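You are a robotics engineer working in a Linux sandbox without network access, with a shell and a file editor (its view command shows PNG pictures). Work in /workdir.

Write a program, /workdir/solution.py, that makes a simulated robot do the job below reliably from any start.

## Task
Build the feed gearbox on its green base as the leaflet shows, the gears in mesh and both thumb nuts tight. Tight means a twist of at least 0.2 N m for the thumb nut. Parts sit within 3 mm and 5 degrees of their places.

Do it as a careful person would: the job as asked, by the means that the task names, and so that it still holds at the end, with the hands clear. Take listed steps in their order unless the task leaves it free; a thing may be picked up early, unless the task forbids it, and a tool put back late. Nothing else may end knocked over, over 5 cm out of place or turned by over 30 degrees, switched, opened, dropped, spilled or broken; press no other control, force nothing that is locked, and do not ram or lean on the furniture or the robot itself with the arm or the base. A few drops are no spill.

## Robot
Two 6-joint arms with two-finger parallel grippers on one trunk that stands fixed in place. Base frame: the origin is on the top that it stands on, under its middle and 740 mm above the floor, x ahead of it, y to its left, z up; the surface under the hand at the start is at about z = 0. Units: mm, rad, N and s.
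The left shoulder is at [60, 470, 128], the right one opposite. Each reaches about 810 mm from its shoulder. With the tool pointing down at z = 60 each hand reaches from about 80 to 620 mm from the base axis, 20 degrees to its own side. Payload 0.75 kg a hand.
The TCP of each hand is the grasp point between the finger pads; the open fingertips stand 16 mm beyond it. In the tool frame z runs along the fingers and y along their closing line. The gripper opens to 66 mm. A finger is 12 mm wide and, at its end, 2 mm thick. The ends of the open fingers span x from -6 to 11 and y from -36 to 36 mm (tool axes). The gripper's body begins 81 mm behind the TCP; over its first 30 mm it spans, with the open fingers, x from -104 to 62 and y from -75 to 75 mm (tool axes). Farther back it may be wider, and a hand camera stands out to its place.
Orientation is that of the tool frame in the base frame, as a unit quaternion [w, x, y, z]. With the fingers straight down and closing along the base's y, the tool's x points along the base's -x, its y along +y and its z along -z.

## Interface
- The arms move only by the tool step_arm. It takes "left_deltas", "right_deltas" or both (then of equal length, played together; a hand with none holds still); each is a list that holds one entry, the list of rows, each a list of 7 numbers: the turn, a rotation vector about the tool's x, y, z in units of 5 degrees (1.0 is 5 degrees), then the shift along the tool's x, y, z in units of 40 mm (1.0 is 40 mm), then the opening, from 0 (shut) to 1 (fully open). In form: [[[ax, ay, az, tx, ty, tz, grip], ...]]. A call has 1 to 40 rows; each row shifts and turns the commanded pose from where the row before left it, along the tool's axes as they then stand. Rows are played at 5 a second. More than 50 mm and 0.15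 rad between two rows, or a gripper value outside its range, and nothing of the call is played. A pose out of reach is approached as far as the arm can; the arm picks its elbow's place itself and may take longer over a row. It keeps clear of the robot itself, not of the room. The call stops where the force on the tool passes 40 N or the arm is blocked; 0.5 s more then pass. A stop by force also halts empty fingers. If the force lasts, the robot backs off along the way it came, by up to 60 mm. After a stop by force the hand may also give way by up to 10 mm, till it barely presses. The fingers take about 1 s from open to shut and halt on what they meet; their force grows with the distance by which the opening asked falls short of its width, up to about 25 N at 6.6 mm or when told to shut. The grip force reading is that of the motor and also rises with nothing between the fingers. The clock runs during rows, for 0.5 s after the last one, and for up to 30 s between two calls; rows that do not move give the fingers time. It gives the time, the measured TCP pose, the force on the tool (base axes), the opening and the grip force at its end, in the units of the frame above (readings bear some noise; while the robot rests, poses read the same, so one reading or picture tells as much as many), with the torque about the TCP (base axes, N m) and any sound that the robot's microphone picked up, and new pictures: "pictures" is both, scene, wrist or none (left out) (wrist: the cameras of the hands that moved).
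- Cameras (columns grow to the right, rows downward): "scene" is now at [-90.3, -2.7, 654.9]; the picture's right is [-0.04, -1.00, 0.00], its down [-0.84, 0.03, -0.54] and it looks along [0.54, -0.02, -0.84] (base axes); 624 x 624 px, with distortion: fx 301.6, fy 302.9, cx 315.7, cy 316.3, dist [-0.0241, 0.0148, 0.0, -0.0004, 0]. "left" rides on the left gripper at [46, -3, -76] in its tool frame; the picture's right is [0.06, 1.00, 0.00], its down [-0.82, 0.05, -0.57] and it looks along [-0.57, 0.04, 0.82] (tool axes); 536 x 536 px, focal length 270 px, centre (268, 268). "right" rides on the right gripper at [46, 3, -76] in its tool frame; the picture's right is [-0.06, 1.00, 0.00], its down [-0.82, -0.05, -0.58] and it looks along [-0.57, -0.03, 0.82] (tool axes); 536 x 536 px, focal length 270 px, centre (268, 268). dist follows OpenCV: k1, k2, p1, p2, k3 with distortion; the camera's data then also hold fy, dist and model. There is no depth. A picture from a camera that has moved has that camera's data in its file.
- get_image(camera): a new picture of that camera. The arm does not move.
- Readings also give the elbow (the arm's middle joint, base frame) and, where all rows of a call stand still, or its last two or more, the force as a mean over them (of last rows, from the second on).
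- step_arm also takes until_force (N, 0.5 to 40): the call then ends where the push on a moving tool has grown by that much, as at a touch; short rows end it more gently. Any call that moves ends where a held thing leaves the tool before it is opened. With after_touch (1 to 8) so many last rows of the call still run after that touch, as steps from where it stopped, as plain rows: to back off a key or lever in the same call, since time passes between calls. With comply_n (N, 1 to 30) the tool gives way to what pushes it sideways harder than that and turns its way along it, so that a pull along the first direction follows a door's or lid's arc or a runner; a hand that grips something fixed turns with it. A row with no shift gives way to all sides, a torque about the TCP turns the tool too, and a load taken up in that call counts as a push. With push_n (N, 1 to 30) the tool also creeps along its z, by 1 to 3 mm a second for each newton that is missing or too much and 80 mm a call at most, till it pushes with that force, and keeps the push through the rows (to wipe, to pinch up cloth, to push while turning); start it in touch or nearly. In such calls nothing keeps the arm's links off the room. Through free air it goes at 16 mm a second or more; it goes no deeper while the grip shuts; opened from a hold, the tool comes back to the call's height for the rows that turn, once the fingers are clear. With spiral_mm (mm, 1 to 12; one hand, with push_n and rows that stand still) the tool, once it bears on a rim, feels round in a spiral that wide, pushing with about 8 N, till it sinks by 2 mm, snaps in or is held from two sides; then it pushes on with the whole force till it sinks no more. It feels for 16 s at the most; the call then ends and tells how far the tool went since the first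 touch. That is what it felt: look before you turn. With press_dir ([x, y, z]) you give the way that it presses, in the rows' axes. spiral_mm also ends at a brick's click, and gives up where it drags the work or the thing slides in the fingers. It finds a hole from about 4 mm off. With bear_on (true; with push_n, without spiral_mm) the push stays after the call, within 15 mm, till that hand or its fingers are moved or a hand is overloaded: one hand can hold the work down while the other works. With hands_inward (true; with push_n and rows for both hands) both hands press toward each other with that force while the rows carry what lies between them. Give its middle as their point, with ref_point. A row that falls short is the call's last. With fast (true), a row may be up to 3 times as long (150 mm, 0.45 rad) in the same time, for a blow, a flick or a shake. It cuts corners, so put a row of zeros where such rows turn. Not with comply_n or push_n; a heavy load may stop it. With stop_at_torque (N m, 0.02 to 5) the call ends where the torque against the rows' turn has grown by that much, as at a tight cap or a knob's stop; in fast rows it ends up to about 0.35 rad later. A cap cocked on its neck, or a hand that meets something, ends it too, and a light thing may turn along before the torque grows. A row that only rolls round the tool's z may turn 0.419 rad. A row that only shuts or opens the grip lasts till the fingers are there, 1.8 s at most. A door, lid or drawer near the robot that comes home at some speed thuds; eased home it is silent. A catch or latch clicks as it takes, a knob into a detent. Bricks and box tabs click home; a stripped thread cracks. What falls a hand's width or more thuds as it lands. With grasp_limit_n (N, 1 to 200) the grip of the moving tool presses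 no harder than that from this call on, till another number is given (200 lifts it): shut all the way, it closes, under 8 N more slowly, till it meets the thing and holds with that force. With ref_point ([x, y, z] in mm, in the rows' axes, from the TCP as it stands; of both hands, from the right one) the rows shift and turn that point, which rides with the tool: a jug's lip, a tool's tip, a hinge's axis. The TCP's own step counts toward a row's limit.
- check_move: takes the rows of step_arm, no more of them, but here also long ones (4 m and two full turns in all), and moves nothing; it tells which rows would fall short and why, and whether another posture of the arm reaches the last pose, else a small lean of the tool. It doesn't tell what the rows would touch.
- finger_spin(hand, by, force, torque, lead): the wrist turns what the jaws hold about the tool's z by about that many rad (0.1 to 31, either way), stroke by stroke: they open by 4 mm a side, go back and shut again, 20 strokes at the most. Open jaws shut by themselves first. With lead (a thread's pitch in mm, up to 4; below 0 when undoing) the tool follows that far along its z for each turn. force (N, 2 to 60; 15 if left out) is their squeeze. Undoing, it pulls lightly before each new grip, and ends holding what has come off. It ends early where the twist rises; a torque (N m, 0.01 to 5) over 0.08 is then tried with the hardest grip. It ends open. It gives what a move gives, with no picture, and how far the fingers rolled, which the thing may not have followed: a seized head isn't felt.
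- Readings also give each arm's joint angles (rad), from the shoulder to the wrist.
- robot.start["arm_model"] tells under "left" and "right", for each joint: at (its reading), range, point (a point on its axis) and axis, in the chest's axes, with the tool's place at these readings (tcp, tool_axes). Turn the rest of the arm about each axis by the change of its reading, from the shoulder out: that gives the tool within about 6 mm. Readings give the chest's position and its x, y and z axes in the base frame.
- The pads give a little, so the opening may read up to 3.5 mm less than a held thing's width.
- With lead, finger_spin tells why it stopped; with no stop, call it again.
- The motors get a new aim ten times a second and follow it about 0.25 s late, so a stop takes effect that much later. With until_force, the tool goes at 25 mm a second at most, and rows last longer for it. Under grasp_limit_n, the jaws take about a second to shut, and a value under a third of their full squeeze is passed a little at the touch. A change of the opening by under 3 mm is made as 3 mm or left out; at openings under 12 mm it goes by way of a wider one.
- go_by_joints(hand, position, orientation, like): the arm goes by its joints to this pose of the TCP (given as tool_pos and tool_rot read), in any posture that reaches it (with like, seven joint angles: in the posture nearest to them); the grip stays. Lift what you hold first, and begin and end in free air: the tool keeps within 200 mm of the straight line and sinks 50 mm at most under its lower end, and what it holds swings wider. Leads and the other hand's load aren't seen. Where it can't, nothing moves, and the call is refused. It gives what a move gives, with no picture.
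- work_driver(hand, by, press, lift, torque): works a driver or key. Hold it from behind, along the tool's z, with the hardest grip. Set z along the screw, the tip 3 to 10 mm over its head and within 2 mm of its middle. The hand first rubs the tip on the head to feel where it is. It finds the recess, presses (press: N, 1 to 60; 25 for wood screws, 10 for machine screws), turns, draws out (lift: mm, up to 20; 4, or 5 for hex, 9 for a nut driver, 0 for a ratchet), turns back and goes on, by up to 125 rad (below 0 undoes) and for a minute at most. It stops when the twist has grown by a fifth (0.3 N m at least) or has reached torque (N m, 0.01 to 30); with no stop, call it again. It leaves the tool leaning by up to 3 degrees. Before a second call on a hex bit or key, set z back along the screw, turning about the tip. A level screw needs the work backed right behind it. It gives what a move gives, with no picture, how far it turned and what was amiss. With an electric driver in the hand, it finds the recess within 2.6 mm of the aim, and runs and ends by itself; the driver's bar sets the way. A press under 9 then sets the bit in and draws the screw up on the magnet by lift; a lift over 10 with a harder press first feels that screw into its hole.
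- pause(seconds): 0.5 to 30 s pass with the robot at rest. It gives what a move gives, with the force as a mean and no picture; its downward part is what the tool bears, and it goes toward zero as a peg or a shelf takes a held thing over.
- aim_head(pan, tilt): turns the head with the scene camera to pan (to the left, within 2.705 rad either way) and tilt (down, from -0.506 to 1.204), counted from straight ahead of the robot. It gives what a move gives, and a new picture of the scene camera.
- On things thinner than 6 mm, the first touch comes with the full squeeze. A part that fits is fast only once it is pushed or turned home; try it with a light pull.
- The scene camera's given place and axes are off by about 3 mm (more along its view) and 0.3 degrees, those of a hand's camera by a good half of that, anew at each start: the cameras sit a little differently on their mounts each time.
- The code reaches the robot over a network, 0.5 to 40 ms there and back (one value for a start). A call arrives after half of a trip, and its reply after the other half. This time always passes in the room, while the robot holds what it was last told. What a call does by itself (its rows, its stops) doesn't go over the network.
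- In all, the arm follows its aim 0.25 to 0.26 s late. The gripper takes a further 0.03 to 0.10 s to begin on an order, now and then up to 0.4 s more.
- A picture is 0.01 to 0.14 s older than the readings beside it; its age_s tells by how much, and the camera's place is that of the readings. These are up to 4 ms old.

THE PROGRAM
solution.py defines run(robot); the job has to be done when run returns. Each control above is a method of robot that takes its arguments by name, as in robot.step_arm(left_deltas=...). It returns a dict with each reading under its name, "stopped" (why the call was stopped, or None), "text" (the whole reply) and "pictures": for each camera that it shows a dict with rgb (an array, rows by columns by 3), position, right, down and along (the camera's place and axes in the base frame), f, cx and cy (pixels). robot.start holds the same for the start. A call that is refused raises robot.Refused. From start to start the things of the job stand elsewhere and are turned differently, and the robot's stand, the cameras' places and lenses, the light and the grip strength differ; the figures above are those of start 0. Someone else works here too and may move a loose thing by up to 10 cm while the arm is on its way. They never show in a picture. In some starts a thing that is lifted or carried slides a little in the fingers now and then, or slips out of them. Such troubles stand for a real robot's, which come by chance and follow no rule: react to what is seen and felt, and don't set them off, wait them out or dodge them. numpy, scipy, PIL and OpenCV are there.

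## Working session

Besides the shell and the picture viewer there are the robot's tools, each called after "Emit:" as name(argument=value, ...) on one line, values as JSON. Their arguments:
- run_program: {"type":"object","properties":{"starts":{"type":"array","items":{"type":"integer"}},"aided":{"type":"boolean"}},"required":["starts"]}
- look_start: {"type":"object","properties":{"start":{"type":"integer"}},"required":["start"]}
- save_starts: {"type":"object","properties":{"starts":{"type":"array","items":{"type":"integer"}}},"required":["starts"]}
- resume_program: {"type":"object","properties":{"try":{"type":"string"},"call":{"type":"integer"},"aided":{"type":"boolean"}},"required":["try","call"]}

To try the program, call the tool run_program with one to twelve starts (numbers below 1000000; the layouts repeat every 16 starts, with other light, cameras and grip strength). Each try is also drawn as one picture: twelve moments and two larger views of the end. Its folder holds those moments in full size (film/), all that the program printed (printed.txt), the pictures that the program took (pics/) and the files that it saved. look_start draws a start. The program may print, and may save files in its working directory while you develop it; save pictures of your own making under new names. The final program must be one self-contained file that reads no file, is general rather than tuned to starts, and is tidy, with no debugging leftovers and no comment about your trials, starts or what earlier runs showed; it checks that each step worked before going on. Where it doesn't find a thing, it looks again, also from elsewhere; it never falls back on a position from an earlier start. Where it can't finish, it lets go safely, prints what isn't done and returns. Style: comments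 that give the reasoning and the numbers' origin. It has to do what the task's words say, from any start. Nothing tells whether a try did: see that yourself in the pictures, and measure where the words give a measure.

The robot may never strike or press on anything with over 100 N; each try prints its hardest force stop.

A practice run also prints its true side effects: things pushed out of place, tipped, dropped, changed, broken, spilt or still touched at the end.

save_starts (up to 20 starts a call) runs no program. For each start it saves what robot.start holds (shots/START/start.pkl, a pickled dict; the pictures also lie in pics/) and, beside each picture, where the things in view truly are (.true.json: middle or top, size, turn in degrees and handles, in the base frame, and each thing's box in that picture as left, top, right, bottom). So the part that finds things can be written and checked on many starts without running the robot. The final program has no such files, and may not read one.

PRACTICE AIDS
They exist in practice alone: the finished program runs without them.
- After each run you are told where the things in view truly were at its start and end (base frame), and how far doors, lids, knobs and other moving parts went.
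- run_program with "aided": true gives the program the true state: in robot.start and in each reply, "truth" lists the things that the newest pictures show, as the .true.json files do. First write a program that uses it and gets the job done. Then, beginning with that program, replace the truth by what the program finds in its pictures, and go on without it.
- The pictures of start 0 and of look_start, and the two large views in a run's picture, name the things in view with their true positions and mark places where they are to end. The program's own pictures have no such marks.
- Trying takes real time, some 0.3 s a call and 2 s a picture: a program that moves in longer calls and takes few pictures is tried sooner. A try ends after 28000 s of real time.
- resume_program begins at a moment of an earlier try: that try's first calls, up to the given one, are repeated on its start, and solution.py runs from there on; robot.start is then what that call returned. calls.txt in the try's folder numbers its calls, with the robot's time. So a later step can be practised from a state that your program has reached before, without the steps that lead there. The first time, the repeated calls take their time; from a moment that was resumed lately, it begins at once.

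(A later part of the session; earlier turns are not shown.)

```bash
cd /workdir; cat src/p5_room.py src/p6_survey.py src/p8_grips.py
```

```text
# ======================================================================================
# The room that the hands move in: what stands where, and routes that keep clear of it.
# ======================================================================================

# The least height of the TCP on a detour and its greatest distance from the shoulder, in mm.
DETOURS = [(0, 900), (120, 900), (160, 900), (160, 520), (210, 450), (210, 330), (280, 330)]
# How far a detour's ends are moved ahead and toward the shoulder, to get round the head's pole.
SIDESTEPS = [(0, 0), (50, 0), (0, 60), (110, 0), (60, 60)]


class Thing:
    def __init__(self, kind, frame, kinds=None):
        self.become(kind, frame, kinds)

    def become(self, kind, frame, kinds=None):
        self.kind, self.pose, self.shape = kind, frame, SHAPES[kind]
        self.kinds = kinds or (kind,)       # what it may be, as long as no hand camera has seen it
        self.size = np.linalg.norm(self.shape.corners(), axis=1).max()

    @property
    def middle(self):
        return carry(self.pose, self.shape.corners()[:, 2].max() / 2 * UP)

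    @property
    def tumbled(self):
        return lean_of(self.pose) > 38 * DEG


def clearance(things, points):
    """Distance of each point from the nearest thing or the table, up to 40 mm."""
    flat = points.reshape(-1, 3)
    nearest = np.minimum(flat[:, 2], 40.0)
    for thing in things:
        close = ((flat - thing.pose[:3, 3]) ** 2).sum(1) < (thing.size + 40) ** 2
        if close.any():
            nearest[close] = np.minimum(nearest[close], thing.shape.distance(carry(inverse(thing.pose), flat[close])))
    return nearest.reshape(points.shape[:-1])


def room_for_hand(things, tools, gap, load=None):
    """The least room to spare (mm) for the hand, and the points of its load, at each tool pose."""
    points, needs = hand_points(gap)
    if load is not None:
        points, needs = np.vstack([points, load]), np.r_[needs, np.ones(len(load))]
    points = points @ tools[..., :3, :3].swapaxes(-1, -2) + tools[..., None, :3, 3]
    return (clearance(things, points) - needs).min(-1)


def within_reach(arm, tools):
    """Readings for these true poses, and whether they keep off the foot and the joints' limits,
    and off the stretched elbow and the straight wrist, where the arm can't be steered."""
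    angles, reached = arm.angles_for(tools)
    inside = ((angles > arm.limits[0] + 0.15) & (angles < arm.limits[1] - 0.15)).all(-1)
    return angles, reached & inside & (arm.off_foot(angles) > 0) & (angles[..., 2] > 0.45) & (angles[..., 4] > 0.3)


def route(arm, things, goal):
    """Readings that lead to the goal's: straight across if that is clear by 15 mm (or by what
    the ends have), else by way of points higher up, nearer to the shoulder or farther from the pole."""
    both = np.array([arm.angles, goal])
    ends, gap = arm.true_tool(both), max(arm.gap, arm.opening)
    load = carry(arm.hold, arm.part.shape.corners()) if arm.part else None

    def room_at(angles):
        return np.minimum(room_for_hand(things, arm.true_tool(angles), gap, load), arm.off_foot(angles) + 3)

    spare, best = room_at(both), (np.inf, None)
    for (ahead, inward), (height, farthest) in itertools.product(SIDESTEPS, DETOURS):
        vias = ends.copy()
        vias[:, 0, 3] += ahead
        outward = (vias[:, :3, 3] - arm.shoulder) * [1, 1, 0]
        reach = np.linalg.norm(outward, axis=1, keepdims=True)
        # A hand that is close to its foot first moves straight away from it.
        cramped = np.maximum(30 - arm.off_foot(both), 0)[:, None]
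        vias[:, :3, 3] += unit(outward) * (cramped - np.maximum(reach - farthest, inward * (reach > 280)))
        vias[:, 2, 3] = np.maximum(vias[:, 2, 3], height)
        (first, last), reached = arm.angles_for(vias, both)
        if not reached.all():
            continue
        legs = [leg for leg in [(arm.angles, first), (first, last), (last, goal)] if np.abs(leg[1] - leg[0]).max() > 3e-3]
        path = np.vstack([arm.arc(*leg) for leg in legs] or [goal])
        passed = np.vstack([path, (path + np.vstack([arm.angles, path[:-1]])) / 2])
        away = np.linalg.norm(arm.true_tool(passed)[:, None, :3, 3] - ends[:, :3, 3], axis=2)
        lack = (np.minimum((spare + 0.2 * away).min(1) - 2, 15) - room_at(passed)).max()
        best = min(best, (lack, path), key=lambda option: option[0])
        if lack <= 0:
            break
    if best[0] > 8:
        raise Trouble(f"the {arm.side} hand has no clear way")
    return best[1]


class Trouble(Exception):
    """Something that a step could not overcome."""


def first_of(options, complaint):
    for option in options:
        return option
    raise Trouble(complaint)


# ======================================================================================
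# The survey: the head camera's picture, redrawn as a chart of the table from above.
# It tells where things are within about 5 mm; the hand cameras then identify and measure.
# ======================================================================================

class Chart:
    CELL, LEVEL = 2.0, 12.0                 # mm a cell; the height at which it is true to scale
    CORNER, CELLS = np.array([-60.0, -560.0]), (560, 350)   # the area that the hands reach

    def __init__(self, view):
        self.view = view
        cells = np.stack(np.meshgrid(np.arange(self.CELLS[1]), np.arange(self.CELLS[0])), -1)
        logs = np.log(cv2.GaussianBlur(view.rgb, (0, 0), 0.7) + 6)
        # The palest seventh of the picture is the white wall and the leaflet: that sets white.
        logs -= np.median(logs[logs.min(2) > np.percentile(logs.min(2), 85)], 0)
        red, green, blue = cv2.split(view.sample(logs, view.project(self.place(cells))))
        # Against white, the table reads about 0.22 red, 0.4 yellow and -0.4 bright; the pale
        # boards 0.1, 0.2 and -0.1; steel and paper 0 and 0; the base -0.33 red.
        self.red, self.yellow, self.bright = red - green, green - blue, green
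        self.free = np.uint8(view.shows(view.project(self.place(cells))))

    def place(self, cells):
        flat = self.CORNER + self.CELL * np.asarray(cells)
        return np.concatenate([flat, np.full(flat.shape[:-1] + (1,), self.LEVEL)], -1)

    def cell(self, points):
        """The cells in which points of any height appear."""
        return (self.view.on_level(self.view.project(points), self.LEVEL)[..., :2] - self.CORNER) / self.CELL

    def raised(self, cell, height):
        return self.view.on_level(self.view.project(self.place(cell)), height)

    def strike(self, thing):
        """Takes what a known thing covers out of the search."""
        cells = self.cell(carry(thing.pose, thing.shape.corners()))
        hull = cv2.convexHull(np.clip(cells, -2000, 2000).astype(np.int32))
        cv2.polylines(cv2.fillConvexPoly(self.free, hull, 0), [hull], True, 0, 5)

    def best_box(self, feature, length, width, height, yaws, sides=(0, 1, 2, 3)):
        """The rectangle whose inside outdoes the strips along these sides by most: (contrast, pose)."""
        feature = cv2.resize(np.where(self.free, feature, np.median(feature)).astype(np.float32), None,
                             fx=0.5, fy=0.5, interpolation=cv2.INTER_AREA)
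        long, wide, strip, best = round(length / 4), round(width / 4), 3, (-np.inf, None)
        for yaw in yaws:
            matrix = cv2.getRotationMatrix2D((feature.shape[1] / 2, feature.shape[0] / 2), yaw / DEG, 1)
            matrix[:, 2] += 170 - np.array(feature.shape[::-1]) / 2
            turned = cv2.warpAffine(feature, matrix, (340, 340), borderValue=float(np.median(feature)))
            ends, flanks = cv2.blur(turned, (strip, wide)), cv2.blur(turned, (long, strip))
            strips = [np.roll(flanks, (wide + strip) // 2 + 1, 0), np.roll(ends, (long + strip) // 2 + 1, 1),
                      np.roll(ends, -((long + strip) // 2 + 1), 1), np.roll(flanks, -((wide + strip) // 2 + 1), 0)]
            strips = np.array([strips[side] for side in sides])
            contrast = cv2.blur(turned, (long, wide)) - (strips.max(0) + strips.mean(0)) / 2
            y, x = np.unravel_index(contrast.argmax(), contrast.shape)
            if contrast[y, x] > best[0]:
                cell = 2 * cv2.invertAffineTransform(matrix) @ [x, y, 1] + 0.5
                best = contrast[y, x], upright(self.raised(cell, height) * [1, 1, 0], yaw)
        return best

    def spots(self, feature, radius, least):
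        """Cells at which a disc of this radius outdoes its surround, as (contrast, cell), best first."""
        distance = np.hypot(*np.mgrid[-22:23, -22:23]) * self.CELL
        disc, ring = distance < radius, (distance > radius + 5) & (distance < radius + 13)
        contrast = cv2.filter2D(np.float32(feature * self.free), -1, disc / disc.sum() - ring / ring.sum())
        peaks = np.argwhere((contrast == ndimage.maximum_filter(contrast, int(radius) + 3)) & (contrast > least))
        return sorted(((contrast[y, x], np.array([x, y])) for y, x in peaks), key=lambda spot: -spot[0])

    def ground(self, layer):
        """What the table would read without the small parts: its median over 110 mm."""
        usual = np.median(layer[self.free > 0])
        levels = np.uint8(ramp(np.where(self.free, layer, usual), -2, 1) * 255)
        return np.maximum(cv2.medianBlur(levels, 55) / 85 - 2, usual - 0.1)

    def find_large(self, kind):
        """The rough pose of the base, the leaflet, the plate, the rack or the board, or None."""
        neutral = ramp(np.abs(self.red) + np.abs(self.yellow), 0.3, 0.08) * ramp(self.bright, -0.9, -0.6)
        pale = np.clip(self.bright - self.yellow - self.red, -1.1, -0.25)
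        half_turn = np.arange(-180, 0, 4) * DEG
        search, least = {
            "base": ((ramp(self.red, 0, -0.2), 220, 90, 15, half_turn), 0.4),
            "leaflet": ((neutral, 420, 24, 0, np.arange(-140, -38, 3) * DEG, (0, 1, 2)), 0.3),
            "plate": ((neutral, 214, 40, 27, half_turn), 0.35),
            "board": ((pale, 210, 150, 10, half_turn), 0.2),
            "rack": ((pale, 170, 120, 18, half_turn), 0.15)}[kind]
        contrast, frame = self.best_box(*search)
        if contrast < least:
            return None
        return frame @ pose([0, -12 * (kind == "leaflet"), REST_TOP * (kind == "plate")])

    def measure(self, kind, rough, others=()):
        return self.view.locate(SHAPES[kind], spun(rough, [-2 * DEG, 0, 2 * DEG]),
                                spread([6, 6, 0.1], [0.05, 0.05, 3]), 12, others, (2, 1.5, 1.5))

    def yellowest(self, points):
        cells = np.clip(self.cell(points).astype(int), 0, np.array(self.CELLS[::-1]) - 1)
        return ndimage.maximum_filter(cv2.blur(self.yellow, (3, 3)), 7)[cells[:, 1], cells[:, 0]].mean()

    def find_small(self):
        """Spots that may be small parts, as (the kinds that it may be, likeliest first; cell)."""
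        red, yellow, bright = (layer - self.ground(layer) for layer in (self.red, self.yellow, self.bright))
        steel = np.maximum(ramp(self.yellow + self.red, 0.16, 0.06), ramp(bright, -0.4, -0.8))
        found = []
        for kinds, feature, radius, least in [
                (("collar",), ramp(red - np.maximum(yellow, 0) / 2, 0.05, 0.25), 9, 0.3),
                (("pinion", "bush"), ramp(yellow, 0.1, 0.45), 12, 0.25),
                (("output gear", "double gear"), steel, 26, 0.6),
                (("nut", "shaft"), steel, 12, 0.4)]:
            for _, cell in self.spots(feature, radius, least):
                if all(np.linalg.norm(cell - other) * self.CELL > (34 if "gear" in names[0] else 20)
                       for names, other in found):
                    found.append((kinds, cell))
        # Of the two large wheels the double gear is the brighter, though glare can deceive.
        wheels = [k for k, (kinds, _) in enumerate(found) if "gear" in kinds[0]]
        shine = cv2.blur(self.bright, (17, 17))
        if wheels:
            brightest = max(wheels, key=lambda k: shine[tuple(found[k][1][::-1])])
            found[brightest] = found[brightest][0][::-1], found[brightest][1]
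        return found

    def changes(self, earlier):
        """Cells at which something small has come or gone since an earlier chart, the clearest first."""
        steps = [self.red - earlier.red, self.yellow - earlier.yellow, (self.bright - earlier.bright) / 2]
        change = sum(np.abs(cv2.blur(step - np.median(step), (3, 3))) for step in steps)
        return [cell for _, cell in self.spots(np.minimum(change, 0.5), 11, 0.08)]


def ramp(values, zero, one):
    return np.clip((values - zero) / (one - zero), 0, 1)


# ======================================================================================
# Grips: how the fingers stand to a part, chosen to suit both where it lies and where it goes.
# ======================================================================================

# Width between the pads, and the height on the part's axis of the pinch, which lies 6 mm
# above the fingertips. Each height keeps the tips about 3 mm over what lies below them.
GRIPS = {"shaft": (12, 50), "double gear": (31.5, 21.5), "pinion": (20, 22), "collar": (19, 9.5),
         "output gear": (55.5, 9), "plate": (36, 8.5), "bush": (23, 17.5), "nut": (27, 12.5)}
TILTS = np.array([0, 10, -10, 20, -20, 30, -30, 40, -40]) * DEG
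SWINGS = np.arange(-60, 66, 5) * DEG    # the tilts at which a hand may turn a fallen part over
LOOK_HEIGHT = 50.0      # from so far above its grip the hand camera sees a part clear of the fingers


def pinch_point(kind):
    """The pads' middle lies 1.5 mm or more off the tool's axis, but a nut has to turn about that axis."""
    return np.array([0.5 if kind == "nut" else 1.5, 0.0, 10.0])


def grip_pose(kind, yaw, tilt):
    """The tool's pose in the part's frame."""
    axes = hand_axes(yaw, tilt)
    lowest_corner = 6 * np.cos(tilt) + 5 * abs(np.sin(tilt))
    return pose((GRIPS[kind][1] + max(lowest_corner - 6, 0)) * UP - axes @ pinch_point(kind), axes)


def yaws_for(kind):
    """The hand's yaws in the part's frame. On teeth, each pad bridges a gap and rests on two."""
    count, first = {"plate": (2, 0), "double gear": (14, 0), "output gear": (26, 0.5)}.get(kind, (24, 0))
    return (np.arange(count) + first) * 2 * np.pi / count


def level_grips(kind, frame, yaws, tilts):
    """Tool poses whose closing line is level, however the part lies, with the fingertips 2 mm or
    more over what it rests on."""
    axes = np.array([hand_axes(yaw, tilt) for tilt in tilts for yaw in yaws])
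    tools = np.array([pose(carry(frame, (GRIPS[kind][1] - 2) * UP) - a @ pinch_point(kind), a) for a in axes])
    tips = (tools[:, 2] @ [[-2, 7], [0, 0], [16, 16], [1, 1]]).min(1)
    tools[:, 2, 3] += np.maximum(carry(frame, SHAPES[kind].corners())[:, 2].min() + 2 - tips, 0)
    return tools


def open_gap(kind, side_room):
    return min(GRIPS[kind][0] + 2 * side_room, FULL_GAP)


def taking_gap(part):
    """A part that has fallen often lies close to something else; only the pinion's wheel needs more room."""
    return open_gap(part.kind, 7 if not part.tumbled else 9 if part.kind == "pinion" else 4)


def ease(arm, things, tools, gap, rise, least=0.0):
    """How well the arm can work at each tool pose and up to `rise` mm above it: the room to spare
    up to 8 mm, less a charge for a leaning hand and awkward joints; minus infinity where it can't."""
    column = np.repeat(tools[:, None], 4, 1)
    column[..., 2, 3] += np.linspace(0, rise, 4)
    value = np.full(len(tools), -np.inf)
    tilt, slant = np.arccos(np.clip(-tools[:, 2, 2], -1, 1)), np.abs(tools[:, 2, 1])
    good = (tilt < 75 * DEG) & (slant < 0.4)
    if good.any():
        angles, reached = within_reach(arm, column[good][:, [0, -1]])
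        angles = angles[reached.all(1)]
        good[good] = reached.all(1)
    if good.any():
        room = room_for_hand(things, column[good], gap)
        awkward = (0.4 * np.abs(angles[..., 5]) + 4 * np.maximum(np.abs(angles[..., 5]) - 2.3, 0)
                   + np.abs(angles[..., 3]) + 8 * np.maximum(np.abs(angles[..., 2] - 1.55) - 0.75, 0)
                   + 0.2 * np.maximum(20 - arm.off_foot(angles), 0)).max(1)
        # The room under the fingertips is small by design, so it only has to be there.
        merit = 4 * np.minimum(room[:, 0], 1.5) + np.minimum(room[:, 1:].min(1), 8)
        value[good] = np.where(room.min(1) > least, merit - awkward - 3 * tilt[good] - 30 * slant[good], -np.inf)
    return value


class Place:
    """Where a part is to be set down, on the table or in the frame of the base, and how far
    above that it first meets the rim or the tip that guides it."""

    def __init__(self, kind, frame, base=None, depth=0.0):
        self.kind, self.frame, self.base, self.depth = kind, frame, base, depth
        self.rise = depth + 24      # the height from which the hand looks before it comes down
        self.tilts = TILTS[:1] if kind == "nut" and base else TILTS     # a nut is turned by rolling the wrist

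    @property
    def pose(self):
        return self.base.pose @ self.frame if self.base else self.frame


def turned_like(frame, other):
    """The frame, turned about its own axis to the other's yaw."""
    return pose(frame[:3, 3], swing(other[:3, 2], frame[:3, 2]) @ other[:3, :3])


def is_hole(view, point):
    """Seen from above, a hole has the edges of a shaft's top. But it is darker than what lies
    round it and no bluer, whereas steel reads at least a quarter bluer than the rack or the table."""
    middle, around = (np.median(view.sample(view.rgb, view.project([point + radius * heading(k) for k in range(12)])), 0)
                      for radius in (2, 12))
    red, _, blue = np.log((middle + 6) / (around + 6))
    return blue < -0.4 and blue - red < 0.1


def convincing(kind, sighting):
    """Clutter agrees by up to 0.3 with a level ring of teeth or an outline of the right colour, by
    0.45 with plain circles, and by more once these may lean."""
    lean = lean_of(sighting.pose) / DEG
    if lean < 10:
        return sighting.score > (0.36 if SHAPES[kind].teeth else 0.47)
    return sighting.score > (0.42 if kind in COLOURS and 38 < lean < 150 else 0.55)


def sight(view, kind, expected, doubt, reach, others):
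    """Finds a part within `reach` mm of its expected pose, whichever way its teeth stand."""
    shape = SHAPES[kind]
    yaws = np.arange(4) * np.pi / 2 / shape.teeth if shape.teeth else (0.0,)
    found = view.locate(shape, spun(expected, yaws), doubt, reach, others)
    if kind == "shaft" and is_hole(view, carry(found.pose, 68 * UP)):
        found.score = 0.0
    if kind == "double gear":
        # The large wheel fits after every tooth, but the small one only after half a turn.
        turned = spun(found.pose, np.arange(13) * np.pi / 13)
        best = max(turned, key=lambda frame: view.agreement(frame, *view.visible_edges(shape, frame, others)))
        found = view.fit(shape, best, doubt, others, turned_like(expected, best), best[:3, 3], (2, 1.5, 1.5))
    return found
```

```bash
cd /workdir; cat src/p9_handling.py
```

```text
# ======================================================================================
# Handling: finding a part, picking it up and setting it down.
# ======================================================================================

def in_clear_view(view, point):
    """Whether a hand camera shows all that lies within 30 mm of a point, from no more than 280 mm."""
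    around = point + 30 * np.array([heading(angle) for angle in np.arange(8) * np.pi / 4] + [UP])
    return view.shows(view.project(around)).all() and np.linalg.norm(point - view.camera[:3, 3]) < 280


class Handler(Bench):
    def merit(self, arm, things, tools, gap, rise, least=0.0):
        """The ease of these tool poses. Those within about 40 mm and 40 degrees of one that has failed come last."""
        return ease(arm, things, tools, gap, rise, least) - sum(
            15 * np.exp(-(((tools - failed) / [1, 1, 1, 40]) ** 2).sum((1, 2))) for failed in self.failed_grips)

    @contextlib.contextmanager
    def trying(self, tool):
        """Notes a tool pose as failed, unless what is tried with it runs through."""
        self.failed_grips.append(tool)
        yield
        self.failed_grips.pop()

    def plan(self, part, place, arms=None):
        """The best grip that takes the part to the place, as (merit, arm, tool pose at the part), or
        None. A part that has tumbled goes nowhere before it is stood up, so any level grip will do."""
        if part.tumbled:
            top = part.pose[:3, 2]
            yaws = np.arctan2(top[1], top[0]) + np.arange(24)[::1 if top[2] < -0.95 else 12] * np.pi / 12
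            ends = [part.pose] + [part.pose @ END_FOR_END] * (part.kind == "shaft")
            tools = np.vstack([level_grips(part.kind, frame, yaws, TILTS) for frame in ends])
            if part.kind == "pinion":   # the fingers have to slant away from its wheel to close on the hub
                tools = tools[tools[:, :3, 2] @ top < -0.2]
        else:
            grips = np.array([grip_pose(part.kind, yaw, tilt) for tilt in place.tilts for yaw in yaws_for(part.kind)])
            tools = part.pose @ grips
        best = None
        for arm in arms or self.arms:
            merit = self.merit(arm, self.things(), tools, taking_gap(part), LOOK_HEIGHT)
            if np.isfinite(merit.max()) and not part.tumbled:
                # At the place the part may be turned any way, so only the tilt has to be the same.
                give = self.merit(arm, self.things(part), place.pose @ grips, open_gap(part.kind, 4), place.rise, -1)
                merit += give.reshape(len(place.tilts), -1).max(1).repeat(len(yaws_for(part.kind)))
            # A hand that is already over the part should not turn far from where it has measured.
            if arms:
                merit -= 3 * np.linalg.norm(turn_vector(tools[:, :3, :3] @ arm.tool[:3, :3].T), axis=1)
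            while np.isfinite(merit.max()) and not arm.may_descend(tools[merit.argmax()], LOOK_HEIGHT, taking_gap(part)):
                merit[merit.argmax()] = -np.inf
            if np.isfinite(merit.max()) and (best is None or merit.max() > best[0]):
                best = merit.max(), arm, tools[merit.argmax()]
        return best

    def table_spots(self, part):
        """A grid of points on the table, and the room that the part would have round it at each."""
        spots = np.array([[x, y, 0.0] for x in range(100, 501, 25) for y in range(-350, 351, 25)])
        room = np.min([thing.shape.distance(carry(inverse(thing.pose), spots + 5 * UP)) for thing in self.things(part)], 0)
        return spots, room - SHAPES[part.kind].corners()[:, 0].max()

    def free_spots(self, part, place):
        """Free places on the table from which a hand can take the part to the place, best first."""
        spots, room = self.table_spots(part)
        first, second = self.nearest_arm(part.middle), self.nearest_arm(place.pose[:3, 3])
        stretch = sum(np.maximum(np.linalg.norm(spots - arm.shoulder * [1, 1, 0], axis=1) - 520, 0) for arm in (first, second))
        detour = np.linalg.norm(spots - place.pose[:3, 3], axis=1)
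        for k in np.argsort(0.3 * stretch + 0.03 * detour - np.minimum(room, 45))[:40]:
            spot = Place(part.kind, upright(spots[k], yaw_of(self.base.pose)))
            if room[k] > 18 and self.plan(Thing(part.kind, spot.pose), place):
                yield spot

    # ---------------------------------------------------------------- picking up

    def examine(self, view, part, reach):
        """Measures a loose part in a hand camera's picture and settles what it is and how it lies."""
        others = self.near(part.middle, part)
        found = {kind: self.find_resting(view, part, kind, reach, others) for kind in part.kinds}
        kind = max(found, key=lambda name: evidence(found[name], found.values()))
        trace(f"examine {kind}", view, [(SHAPES[kind], found[kind].pose, others)], *[x for k, s in found.items() for x in (k, s.score, s.count)], found[kind].pose[:3, 3], lean_of(found[kind].pose) / DEG, truly(kind, found[kind].pose))
        if not convincing(kind, found[kind]) or found[kind].count < 25:
            return self.dismiss(part)
        self.forget(part)
        part.become(kind, found[kind].pose)
        self.note_loose(part)
        return True

    def find_resting(self, view, part, kind, reach, others):
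        """A part of this kind about where the given one is thought to be, however it rests."""
        ways = [self.find_standing(view, part, kind, reach, others)]
        if kind in TUMBLES and (kind in self.fallen or part.tumbled or ways[0].score < 0.6):
            ways += self.find_tumbled(view, part, kind, reach, others)
            trace("ways", None, (), [(round(lean_of(w.pose) / DEG), round(w.score, 2), w.count) for w in ways])
        return likeliest(ways)

    def levels_round(self, point, kind):
        """The heights of what lies under the rim of a part at this point, every 30 degrees."""
        radius = SHAPES[kind].corners()[:, 0].max()
        return [self.support(point + (radius + 6) * heading(angle)) for angle in np.arange(12) * np.pi / 6]

    def find_standing(self, view, part, kind, reach, others):
        """The part standing level or leaning on an edge. Each reading has to beat the plainest one
        by a margin, as more freedom always fits a little better."""
        shape, middle = SHAPES[kind], part.middle
        around = self.levels_round(middle, kind)
        level = part.pose[2, 3] if kind in ("shaft", "plate") and not part.tumbled else self.support(middle)
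        heights = {level, *around} | ({SLOT_FLOOR} if kind == "shaft" and RACK_TOP in around else set())
        frames = {height: upright([*middle[:2], height], yaw_of(part.pose)) for height in heights}
        tries = [(0.05 * (height != level), sight(view, kind, frame, spread([10, 10, 0.8], [1, 1, 10]), reach, others))
                 for height, frame in frames.items()]
        # Another level than the expected one has to lie under the part; the survey may be 10 mm off about its edge.
        tries = [(margin, found) for margin, found in tries
                 if not margin or self.support(found.pose[:3, 3], 10) > found.pose[2, 3] - 5]
        if kind == "plate":
            tries.append((0.1, view.locate(shape, [upright([*middle[:2], REST_TOP / 2], yaw_of(part.pose))],
                                           spread([10, 10, 6], 5), reach, others, (12, 9, 6, 4, 3, 2, 1.5, 1.5))))
        elif np.ptp(around) and kind != "shaft":
            # The rim rests on the lower level and the underside on the edge of the higher one.
            # The few edges of a small round part tell its lean much less surely than teeth do.
            downhill = sum((max(around) - height) * heading(k * np.pi / 6) for k, height in enumerate(around))
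            for lean in np.array([12, 20, 30]) * DEG:
                frame = resting(kind, [*middle[:2], min(around)], lean, np.arctan2(downhill[1], downhill[0]))
                tries.append((0.06 if shape.teeth else 0.18,
                              sight(view, kind, frame, spread([10, 10, 2], [4, 4, 10]), reach, others)))
        return best_after_margins(tries)

    def find_tumbled(self, view, part, kind, reach, others):
        """The best sighting for each way in which the part can lie, on each level that is near."""
        middle, ways = part.middle, []
        # Where both ends are alike, half a turn of bearings is enough.
        step = (5 if len(TUMBLES[kind]) == 1 else 10) * DEG
        bearings = np.arctan2(part.pose[1, 2], part.pose[0, 2]) + np.arange(-18, 18) * step
        sideways = view.hues if kind == "shaft" else view.tinted(COLOURS[kind]) if kind in COLOURS else view
        for lean, height in itertools.product(TUMBLES[kind], {self.support(middle), *self.levels_round(middle, kind)}):
            source, shape, turns = (sideways, OUTLINES[kind], bearings) if lean < 180 else (view, SHAPES[kind], [0])
            found = source.locate(shape, [resting(kind, [*middle[:2], height], lean * DEG, b) for b in turns],
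                                  spread([10, 10, 0.5], [0.7, 0.7, 10]), reach, others, (5, 4, 3, 2, 1.5, 1.5))
            # A part can't rest on a level that is not under it.
            found.score *= self.support(Thing(kind, found.pose).middle, 5) >= height
            ways.append(found)
        return ways

    def view_of(self, point):
        """A hand camera's picture of a point, from high enough to pass over any part, or None."""
        options = []
        for arm in self.arms:
            tools = np.array([aimed(arm, point, yaw * DEG, tilt * DEG, distance)
                              for yaw in range(0, 360, 30) for tilt in (0, 20) for distance in (205, 245)])
            merit = self.merit(arm, self.things(), tools, FULL_GAP, 0, 10) - 0.02 * tools[:, 2, 3]
            options.append((merit.max(), arm, tools[merit.argmax()]))
        merit, arm, tool = max(options, key=lambda option: option[0])
        if np.isinf(merit):
            return None
        arm.opening = FULL_GAP
        self.failed_grips.append(tool)      # if another look is needed, it is to be from elsewhere
        self.travel(arm, tool, pictures="wrist")
        return arm.look()

    def hunt(self, kind, guesses, enough=np.inf):
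        """Looks for a part where these guesses put it, until one agrees well enough, and notes the
        likeliest find."""
        finds = []
        while guesses and all(find.score < enough for find in finds):
            view, first = self.view_of(guesses[0].middle), guesses[0]
            shown = [guess for guess in guesses if view and (guess is first or in_clear_view(view, guess.middle))]
            guesses = [guess for guess in guesses[1:] if guess not in shown]
            for guess in shown:
                known = [thing for thing in self.things() if kind not in thing.kinds or len(thing.kinds) == 1]
                others = self.near(guess.middle, *set(self.things()) - set(known))
                found = self.find_resting(view, guess, kind, 32, others)
                middle = Thing(kind, found.pose).middle
                trace(f"hunt {kind}", view, [(SHAPES[kind], found.pose, others)], guess.middle, found.score, found.count, middle, lean_of(found.pose) / DEG, truly(kind, found.pose))
                # Only the rack holds a part inside itself.
                apart = clearance([thing for thing in known if thing.kind != "rack"], middle) > 3
                if convincing(kind, found) and found.count > 45 and apart and not self.was_dismissed(middle):
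                    finds.append(found)
        if finds:
            self.note_loose(Thing(kind, likeliest(finds).pose))
        return bool(finds)

    def search(self, kind):
        """Goes over the whole table with the hand cameras, which see what is hidden from the head."""
        if kind == "plate":     # it is too long to be hidden
            return False
        points = [np.array([x, y, 0.0]) for x in range(30, 531, 50) for y in range(-450, 451, 50)]
        points.sort(key=lambda point: np.linalg.norm(point - self.fallen.get(kind, self.base.pose[:3, 3])))
        self.fallen.setdefault(kind, points[0])
        return self.hunt(kind, [Thing(kind, pose(point + self.support(point) * UP)) for point in points], 0.62)

    def pick_up(self, part, place):
        """Takes the part in a grip that suits the place. Returns the arm, or None if the hand
        camera shows that the survey was wrong about the part."""
        _, arm, tool = self.plan(part, place)
        arm.opening = open_gap(part.kind, 7)
        with self.trying(tool):
            self.travel(arm, shifted(tool, LOOK_HEIGHT * UP), pictures="wrist")
        found = self.examine(arm.look(), part, 16)
        if not found:
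            self.failed_grips.append(tool)      # glare may be to blame, so a later look is from elsewhere
        # A second look, from just over the part, has to bear out the one that the hand was aimed by.
        for _ in range(3):
            plan = found and part.kind == place.kind and self.plan(part, place, [arm])
            if not plan:
                break
            planned, tool, arm.opening = part.pose, plan[2], taking_gap(part)
            change = change_between(arm.tool, tool)
            with self.trying(tool):
                if np.linalg.norm(change[3:]) > 20 * DEG or np.hypot(*change[:2]) > 25:
                    self.travel(arm, shifted(tool, LOOK_HEIGHT * UP))
                arm.follow(arm.line(shifted(tool, 24 * UP), 10), pictures="wrist")
            found = self.examine(arm.look(), part, 5)
            if found and np.linalg.norm((part.pose - planned)[:3, 3]) < 6 and part.pose[:3, 2] @ planned[:3, 2] > 0.96:
                seen = part.pose if part.kind == "plate" else turned_like(part.pose, planned)
                with self.trying(tool):
                    self.close_on(arm, part, seen @ inverse(planned) @ tool)
                self.forget(part)
                arm.lift(LOOK_HEIGHT, pictures="wrist")
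                self.check_hold(arm, arm.look())
                return arm
            arm.lift(LOOK_HEIGHT - 24)
        return None

    def close_on(self, arm, part, tool):
        """Lowers the open fingers round the part, to this tool pose, and closes them."""
        arm.come_down(tool, (8, 0), within=1.1)
        if np.linalg.norm(arm.miss(tool)[:3]) > 4:
            raise Trouble(f"the {arm.side} hand did not get down to the {part.kind}")
        arm.grip(0)
        trace("closed", None, (), arm.gap, arm.miss(tool)[:3])
        # The pads give a little, so the opening reads up to 3.5 mm less than the width.
        if not -4 < arm.gap - GRIPS[part.kind][0] < 2:
            raise Trouble(f"the fingers closed to {arm.gap} mm, which is not the {part.kind}'s width")
        arm.part, arm.hold = part, inverse(arm.tool) @ part.pose
        arm.hold[1, 3] -= carry(arm.hold, GRIPS[part.kind][1] * UP)[1]    # closing has centred it
        arm.first_hold = arm.hold

    def pushes(self, part, length):
        """The ways to shift a part so far over the table that it can then be gripped, as (merit, arm,
        tool pose, opening, shift). The shut fingertips push it from behind. Beside a board, they may
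        instead pinch the edge that stands above the board, which is too little to lift it by."""
        start, others = part.pose, self.things(part)
        corners = carry(start, part.shape.corners())
        axes = np.array([hand_axes(yaw, tilt) for yaw in np.arange(12) * np.pi / 6 for tilt in TILTS[:7]])
        grips = [(np.array([pose([*part.middle[:2], BOARD_TOP + 2 + 5 * abs(a[2, 0])] - a @ TIP, a) for a in axes]), taking_gap(part))]
        if part.tumbled or corners[:, 2].max() < BOARD_TOP + 4:
            grips = []
        for way in map(heading, np.arange(24) * np.pi / 12):
            rubs = clearance(others, corners + 5 * UP + np.linspace(0, length, 8)[:, None, None] * way).min(1)
            part.pose = shifted(start, length * way)
            then = rubs.min() > min(rubs[0], 0) - 2 and self.plan(part, Place(part.kind, part.pose))
            part.pose = start
            if not then:
                continue
            behind = corners.mean(0) + (((corners - corners.mean(0)) @ way).min() - 12) * way
            pushing = np.array([pose([*behind[:2], corners[:, 2].min() + 4] - a @ TIP, a) for a in axes])
            for (tools, gap), arm in itertools.product([(pushing, 0)] + grips, self.arms):
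                shift = (length + 8 * (gap == 0)) * way
                merit = (self.merit(arm, self.things(), tools, gap, LOOK_HEIGHT, -2 * (gap == 0))
                         + self.merit(arm, others, np.array([shifted(tool, shift) for tool in tools]), gap, LOOK_HEIGHT, -2))
                if np.isfinite(merit.max()):
                    # Along its axis a lying part slides, across it it would roll away.
                    worth = merit.max() + 0.5 * then[0] + 3 * rubs.min() + 10 * abs(way @ start[:3, 2])
                    yield worth, arm, tools[merit.argmax()], gap, shift

    def nudge(self, part):
        """Shifts a part that no grip can lift out onto the open table."""
        options = (option for length in (35, 65, 100) for option in sorted(self.pushes(part, length), key=lambda o: -o[0]))
        _, arm, tool, gap, shift = first_of((o for o in options if o[1].may_descend(o[2], LOOK_HEIGHT, o[3])), "no hand can get at it")
        trace("nudge", None, (), arm.side, tool[:3, 3], gap, shift)
        arm.opening = gap
        with self.trying(tool):
            self.travel(arm, shifted(tool, LOOK_HEIGHT * UP))
            arm.come_down(tool, (24, 8, 0), within=1.5)
            arm.grip(0)
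            self.forget(part)
            part.pose = shifted(part.pose, shift)
            arm.lost = part, part.middle
            arm.follow(arm.line(shifted(tool, shift), 4))
        arm.grip(gap)
        arm.lift(LOOK_HEIGHT)
        arm.opening = FULL_GAP

    def forget(self, part):
        """Takes a part off all the lists of what lies about."""
        rack = self.large.get("rack")
        self.slots = [(kind, place) for kind, place in self.slots
                      if not rack or kind != part.kind or np.linalg.norm(carry(rack.pose, place) - part.pose[:3, 3]) > 10]
        self.large = {kind: thing for kind, thing in self.large.items() if thing is not part}
        self.loose, self.identified = ([thing for thing in things if thing is not part]
                                       for things in (self.loose, self.identified))

    def dismiss(self, part):
        """Notes that there is no part where one was thought to be."""
        self.forget(part)
        self.dismissed.append(part.middle)
        return False

    def note_loose(self, part):
        """Notes a part that has been seen from close by, in place of whatever was guessed to be there."""
        for thing in list(self.loose):
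            if part.shape.distance(carry(inverse(part.pose), [thing.middle]))[0] < 6:
                self.forget(thing)
        if part.kind == "plate":
            self.large["plate"] = part
        else:
            self.loose.append(part)
            self.identified.append(part)

    def check_hold(self, arm, view):
        """Measures where the part sits in the fingers. As a rule it is where it was taken. It can
        also sink between the pads or swivel, but such a reading has to fit clearly better."""
        shape = (OUTLINES if 38 < lean_of(arm.part.pose) / DEG < 150 else SHAPES)[arm.part.kind]
        axes, taken = arm.tool[:3, :3], arm.tool @ arm.first_hold
        pinch = carry(arm.tool, pinch_point(arm.part.kind))
        others, reaches = self.near(pinch), (5, 3, 2, 1.5, 1.5)
        found = steady = view.fit(shape, arm.tool @ arm.hold, spread([1, 0.4, 0.8], [0.6, 0.8, 2], axes),
                                  others, taken, pinch, reaches)
        sunk = clearest(view.fit(shape, shifted(taken, -drop * UP), spread([0.6, 0.6, 5], [0.8, 0.8, 2]),
                                 others, None, pinch, reaches) for drop in (2, 5, 8, 12, 16))
        if sunk.score > steady.score + 0.025 and (taken - sunk.pose)[2, 3] > 2.3:
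            found = sunk
        if found.score < 0.6:
            starts = [changed(taken, np.r_[axes @ [x, 0, z], axes[:, 1] * swivel * DEG], pinch)
                      for x, z, swivel in itertools.product((-4, 0, 4), (0, 5), (-14, 0, 14))]
            swivelled = clearest(view.fit(shape, start, spread([3, 0.4, 3], [1.5, 8, 4], axes),
                                          others, None, pinch, (8, *reaches)) for start in starts)
            if swivelled.score > found.score + 0.15:
                found = swivelled
        trace(f"hold {arm.part.kind}", view, [(shape, found.pose, others)], steady.score, found.score, "SLID" * (found is not steady), change_between(arm.first_hold, inverse(arm.tool) @ found.pose, pinch_point(arm.part.kind)) * [1, 1, 1, 57, 57, 57], arm.gap, truly(arm.part.kind, found.pose))
        if found.score < 0.3:
            raise Trouble(f"the {arm.part.kind} can't be made out in the fingers")
        arm.hold = inverse(arm.tool) @ found.pose
        if found is not steady:
            arm.first_hold = arm.hold

    # ---------------------------------------------------------------- setting down

    def best_yaw(self, arm, place, yaws):
        """The most convenient of these yaws for the held part at the place, or None if none will do."""
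        tools = spun(place.pose, yaws) @ inverse(arm.hold)
        merit = self.merit(arm, self.things(), tools, open_gap(place.kind, 4), place.rise, -2.5)
        return yaws[merit.argmax()] if np.isfinite(merit.max()) else None

    def bring(self, arm, place, yaws):
        """Carries the part over its place, turned by one of these yaws, which it returns."""
        yaw = self.best_yaw(arm, place, yaws)
        if yaw is None:
            raise Trouble("the hand can't set it down in this grip")
        tool = place.pose @ upright([0, 0, 0], yaw) @ inverse(arm.hold)
        self.travel(arm, shifted(tool, place.rise * UP), pictures="wrist")
        return yaw

    def set_aside(self, arm, place):
        """Puts the part on the table. The soft arm presses with about 2 N for the last 5 mm."""
        goal = place.pose @ upright([0, 0, 0], self.bring(arm, place, yaws_for(place.kind)))
        with contextlib.suppress(Trouble):      # it has to be put down however it is held
            self.check_hold(arm, arm.look())
        arm.follow(arm.line(shifted(goal, 6 * UP) @ inverse(arm.hold), 8))
        arm.follow(arm.line(shifted(goal, -5 * UP) @ inverse(arm.hold), 2), rest=2)
        part, arm.part = arm.part, None
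        part.pose = shifted(goal, ((arm.tool @ arm.hold) - goal)[:3, 3] * [1, 1, 0])
        trace("set aside", None, (), (arm.tool @ arm.hold)[:3, 3], goal[:3, 3], lean_of(goal) / DEG, np.arccos(-arm.tool[2, 2]) / DEG)
        self.note_loose(part)
        arm.grip(open_gap(part.kind, 4))
        arm.lift(LOOK_HEIGHT)

    def turning_place(self, arm):
        """The free spot and the yaw at which the hand can best swing its part upright: (spot, yaw,
        the tilts that it can have there with the part lying, and with the part standing)."""
        kind, forward = arm.part.kind, arm.hold[0, 2] < 0
        spots, room = self.table_spots(arm.part)
        # The wrist has most play at a middle reach.
        promise = np.minimum(room, 70) - 0.2 * np.abs(np.linalg.norm(spots - arm.shoulder, axis=1) - 430)
        options = []
        for _ in range(8):
            spot = spots[promise.argmax()]
            promise[np.linalg.norm(spots - spot, axis=1) < 55] = -np.inf
            for yaw in np.arange(12) * np.pi / 6:
                merits = [self.merit(arm, self.things(), level_grips(kind, resting(kind, spot, lean, yaw), [yaw], SWINGS),
                                     open_gap(kind, 4), 30) for lean in (np.pi / 2, 0)]
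                # The hand comes upright, and can't swing through a posture that it can't have.
                stretches = [ndimage.label(np.isfinite(merit))[0] for merit in merits]
                lying, standing = (SWINGS[(stretch > 0) & (stretch == stretch[SWINGS == 0])] for stretch in stretches)
                if len(lying) and len(standing):
                    sweep = standing[-1] - lying[0] if forward else lying[-1] - standing[0]
                    worth = min(sweep / DEG, 90) + np.mean(merits, where=np.isfinite(merits))
                    options.append((worth, spot, yaw, lying, standing))
            if options and max(option[0] for option in options) > 95:
                break
        if not options:
            raise Trouble("there is no room to stand it up")
        return max(options, key=lambda option: option[0])[1:]

    def stand_up(self, arm):
        """Stands the tumbled part that the hand holds on the table. The hand swings through 80
        degrees or so before its body meets the table, so it lays the part down, swings back and
        takes it again. The fingers stay round it meanwhile, as it would roll away."""
        part, kind = arm.part, arm.part.kind
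        if kind == "shaft" and carry(inverse(arm.hold), pinch_point(kind))[2] < 34:
            arm.hold = arm.first_hold = arm.hold @ END_FOR_END      # the end that is held becomes its top
        spot, yaw, lying, standing = self.turning_place(arm)
        # Let go so far from a position of rest, a part falls into it.
        slack, clear = (4 if kind == "shaft" else 20) * DEG, (GRIPS[kind][1] + 25) * UP
        self.travel(arm, pose(spot + clear + 30 * UP, hand_axes(yaw)), pictures="wrist")
        for _ in range(4):
            self.check_hold(arm, arm.look())
            # In a given grip, the part's lean and the hand's tilt add up to this angle.
            total = np.arctan2(-arm.hold[0, 2], -arm.hold[2, 2])
            for lean in np.array([0, *sorted(TUMBLES[kind], key=lambda angle: angle != 90)]) * DEG * np.sign(total):
                tilt = np.clip(total - lean, *(lying if lean else standing)[[0, -1]])
                if abs(total - lean - tilt) < slack:
                    break
            over = pose(spot + clear, hand_axes(yaw, tilt))
            corners = carry(over @ arm.hold, part.shape.corners())
            down = shifted(over, spot - [*corners.mean(0)[:2], corners[:, 2].min()])
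            arm.follow(arm.line(over, 14))
            arm.come_down(shifted(down, 5 * UP), (0,), within=2)
            arm.follow(arm.line(shifted(down, -2 * UP), 2), rest=2)
            arm.part, part.pose = None, resting(kind, [*Thing(kind, arm.tool @ arm.hold).middle[:2], 0], lean, yaw)
            trace("laid", None, (), total / DEG, lean / DEG, tilt / DEG, lying[[0, -1]] / DEG, standing[[0, -1]] / DEG, spot, yaw, arm.miss(down)[:3], truly(kind, part.pose))
            self.note_loose(part)
            arm.grip(open_gap(kind, 4))
            if not lean:
                break
            # It swings back no farther than the next stroke needs: tilted pads grip with a corner only.
            side, (rest, tilts) = np.sign(lean), (np.pi / 2, lying) if abs(lean) > 2 else (0, standing)
            back = [side * np.clip((side * tilts).max() + slack / 2 + rest - abs(lean), (side * lying).min(), 0)]
            arm.follow(arm.line(shifted(level_grips(kind, part.pose, [yaw], back)[0], 3 * UP), 14), pictures="wrist")
            seen = likeliest(self.find_tumbled(arm.look(), part, kind, 6, self.near(part.middle, part)))
            trace("caged", arm.look(), [(OUTLINES[kind], seen.pose)], seen.score, lean_of(seen.pose) / DEG, truly(kind, seen.pose))
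            if seen.score < 0.4 or abs(seen.pose[:3, 2] @ arm.tool[:3, 1]) > 0.3:
                break
            part.pose = seen.pose
            self.close_on(arm, part, level_grips(kind, part.pose, [yaw], back)[0])
            self.forget(part)
            arm.lift(clear[2] - arm.tool[2, 3], pictures="wrist")
        if not arm.part:
            arm.follow(arm.line(arm.tool @ pose([0, 0, -25]), 8))
            arm.lift(LOOK_HEIGHT)
```

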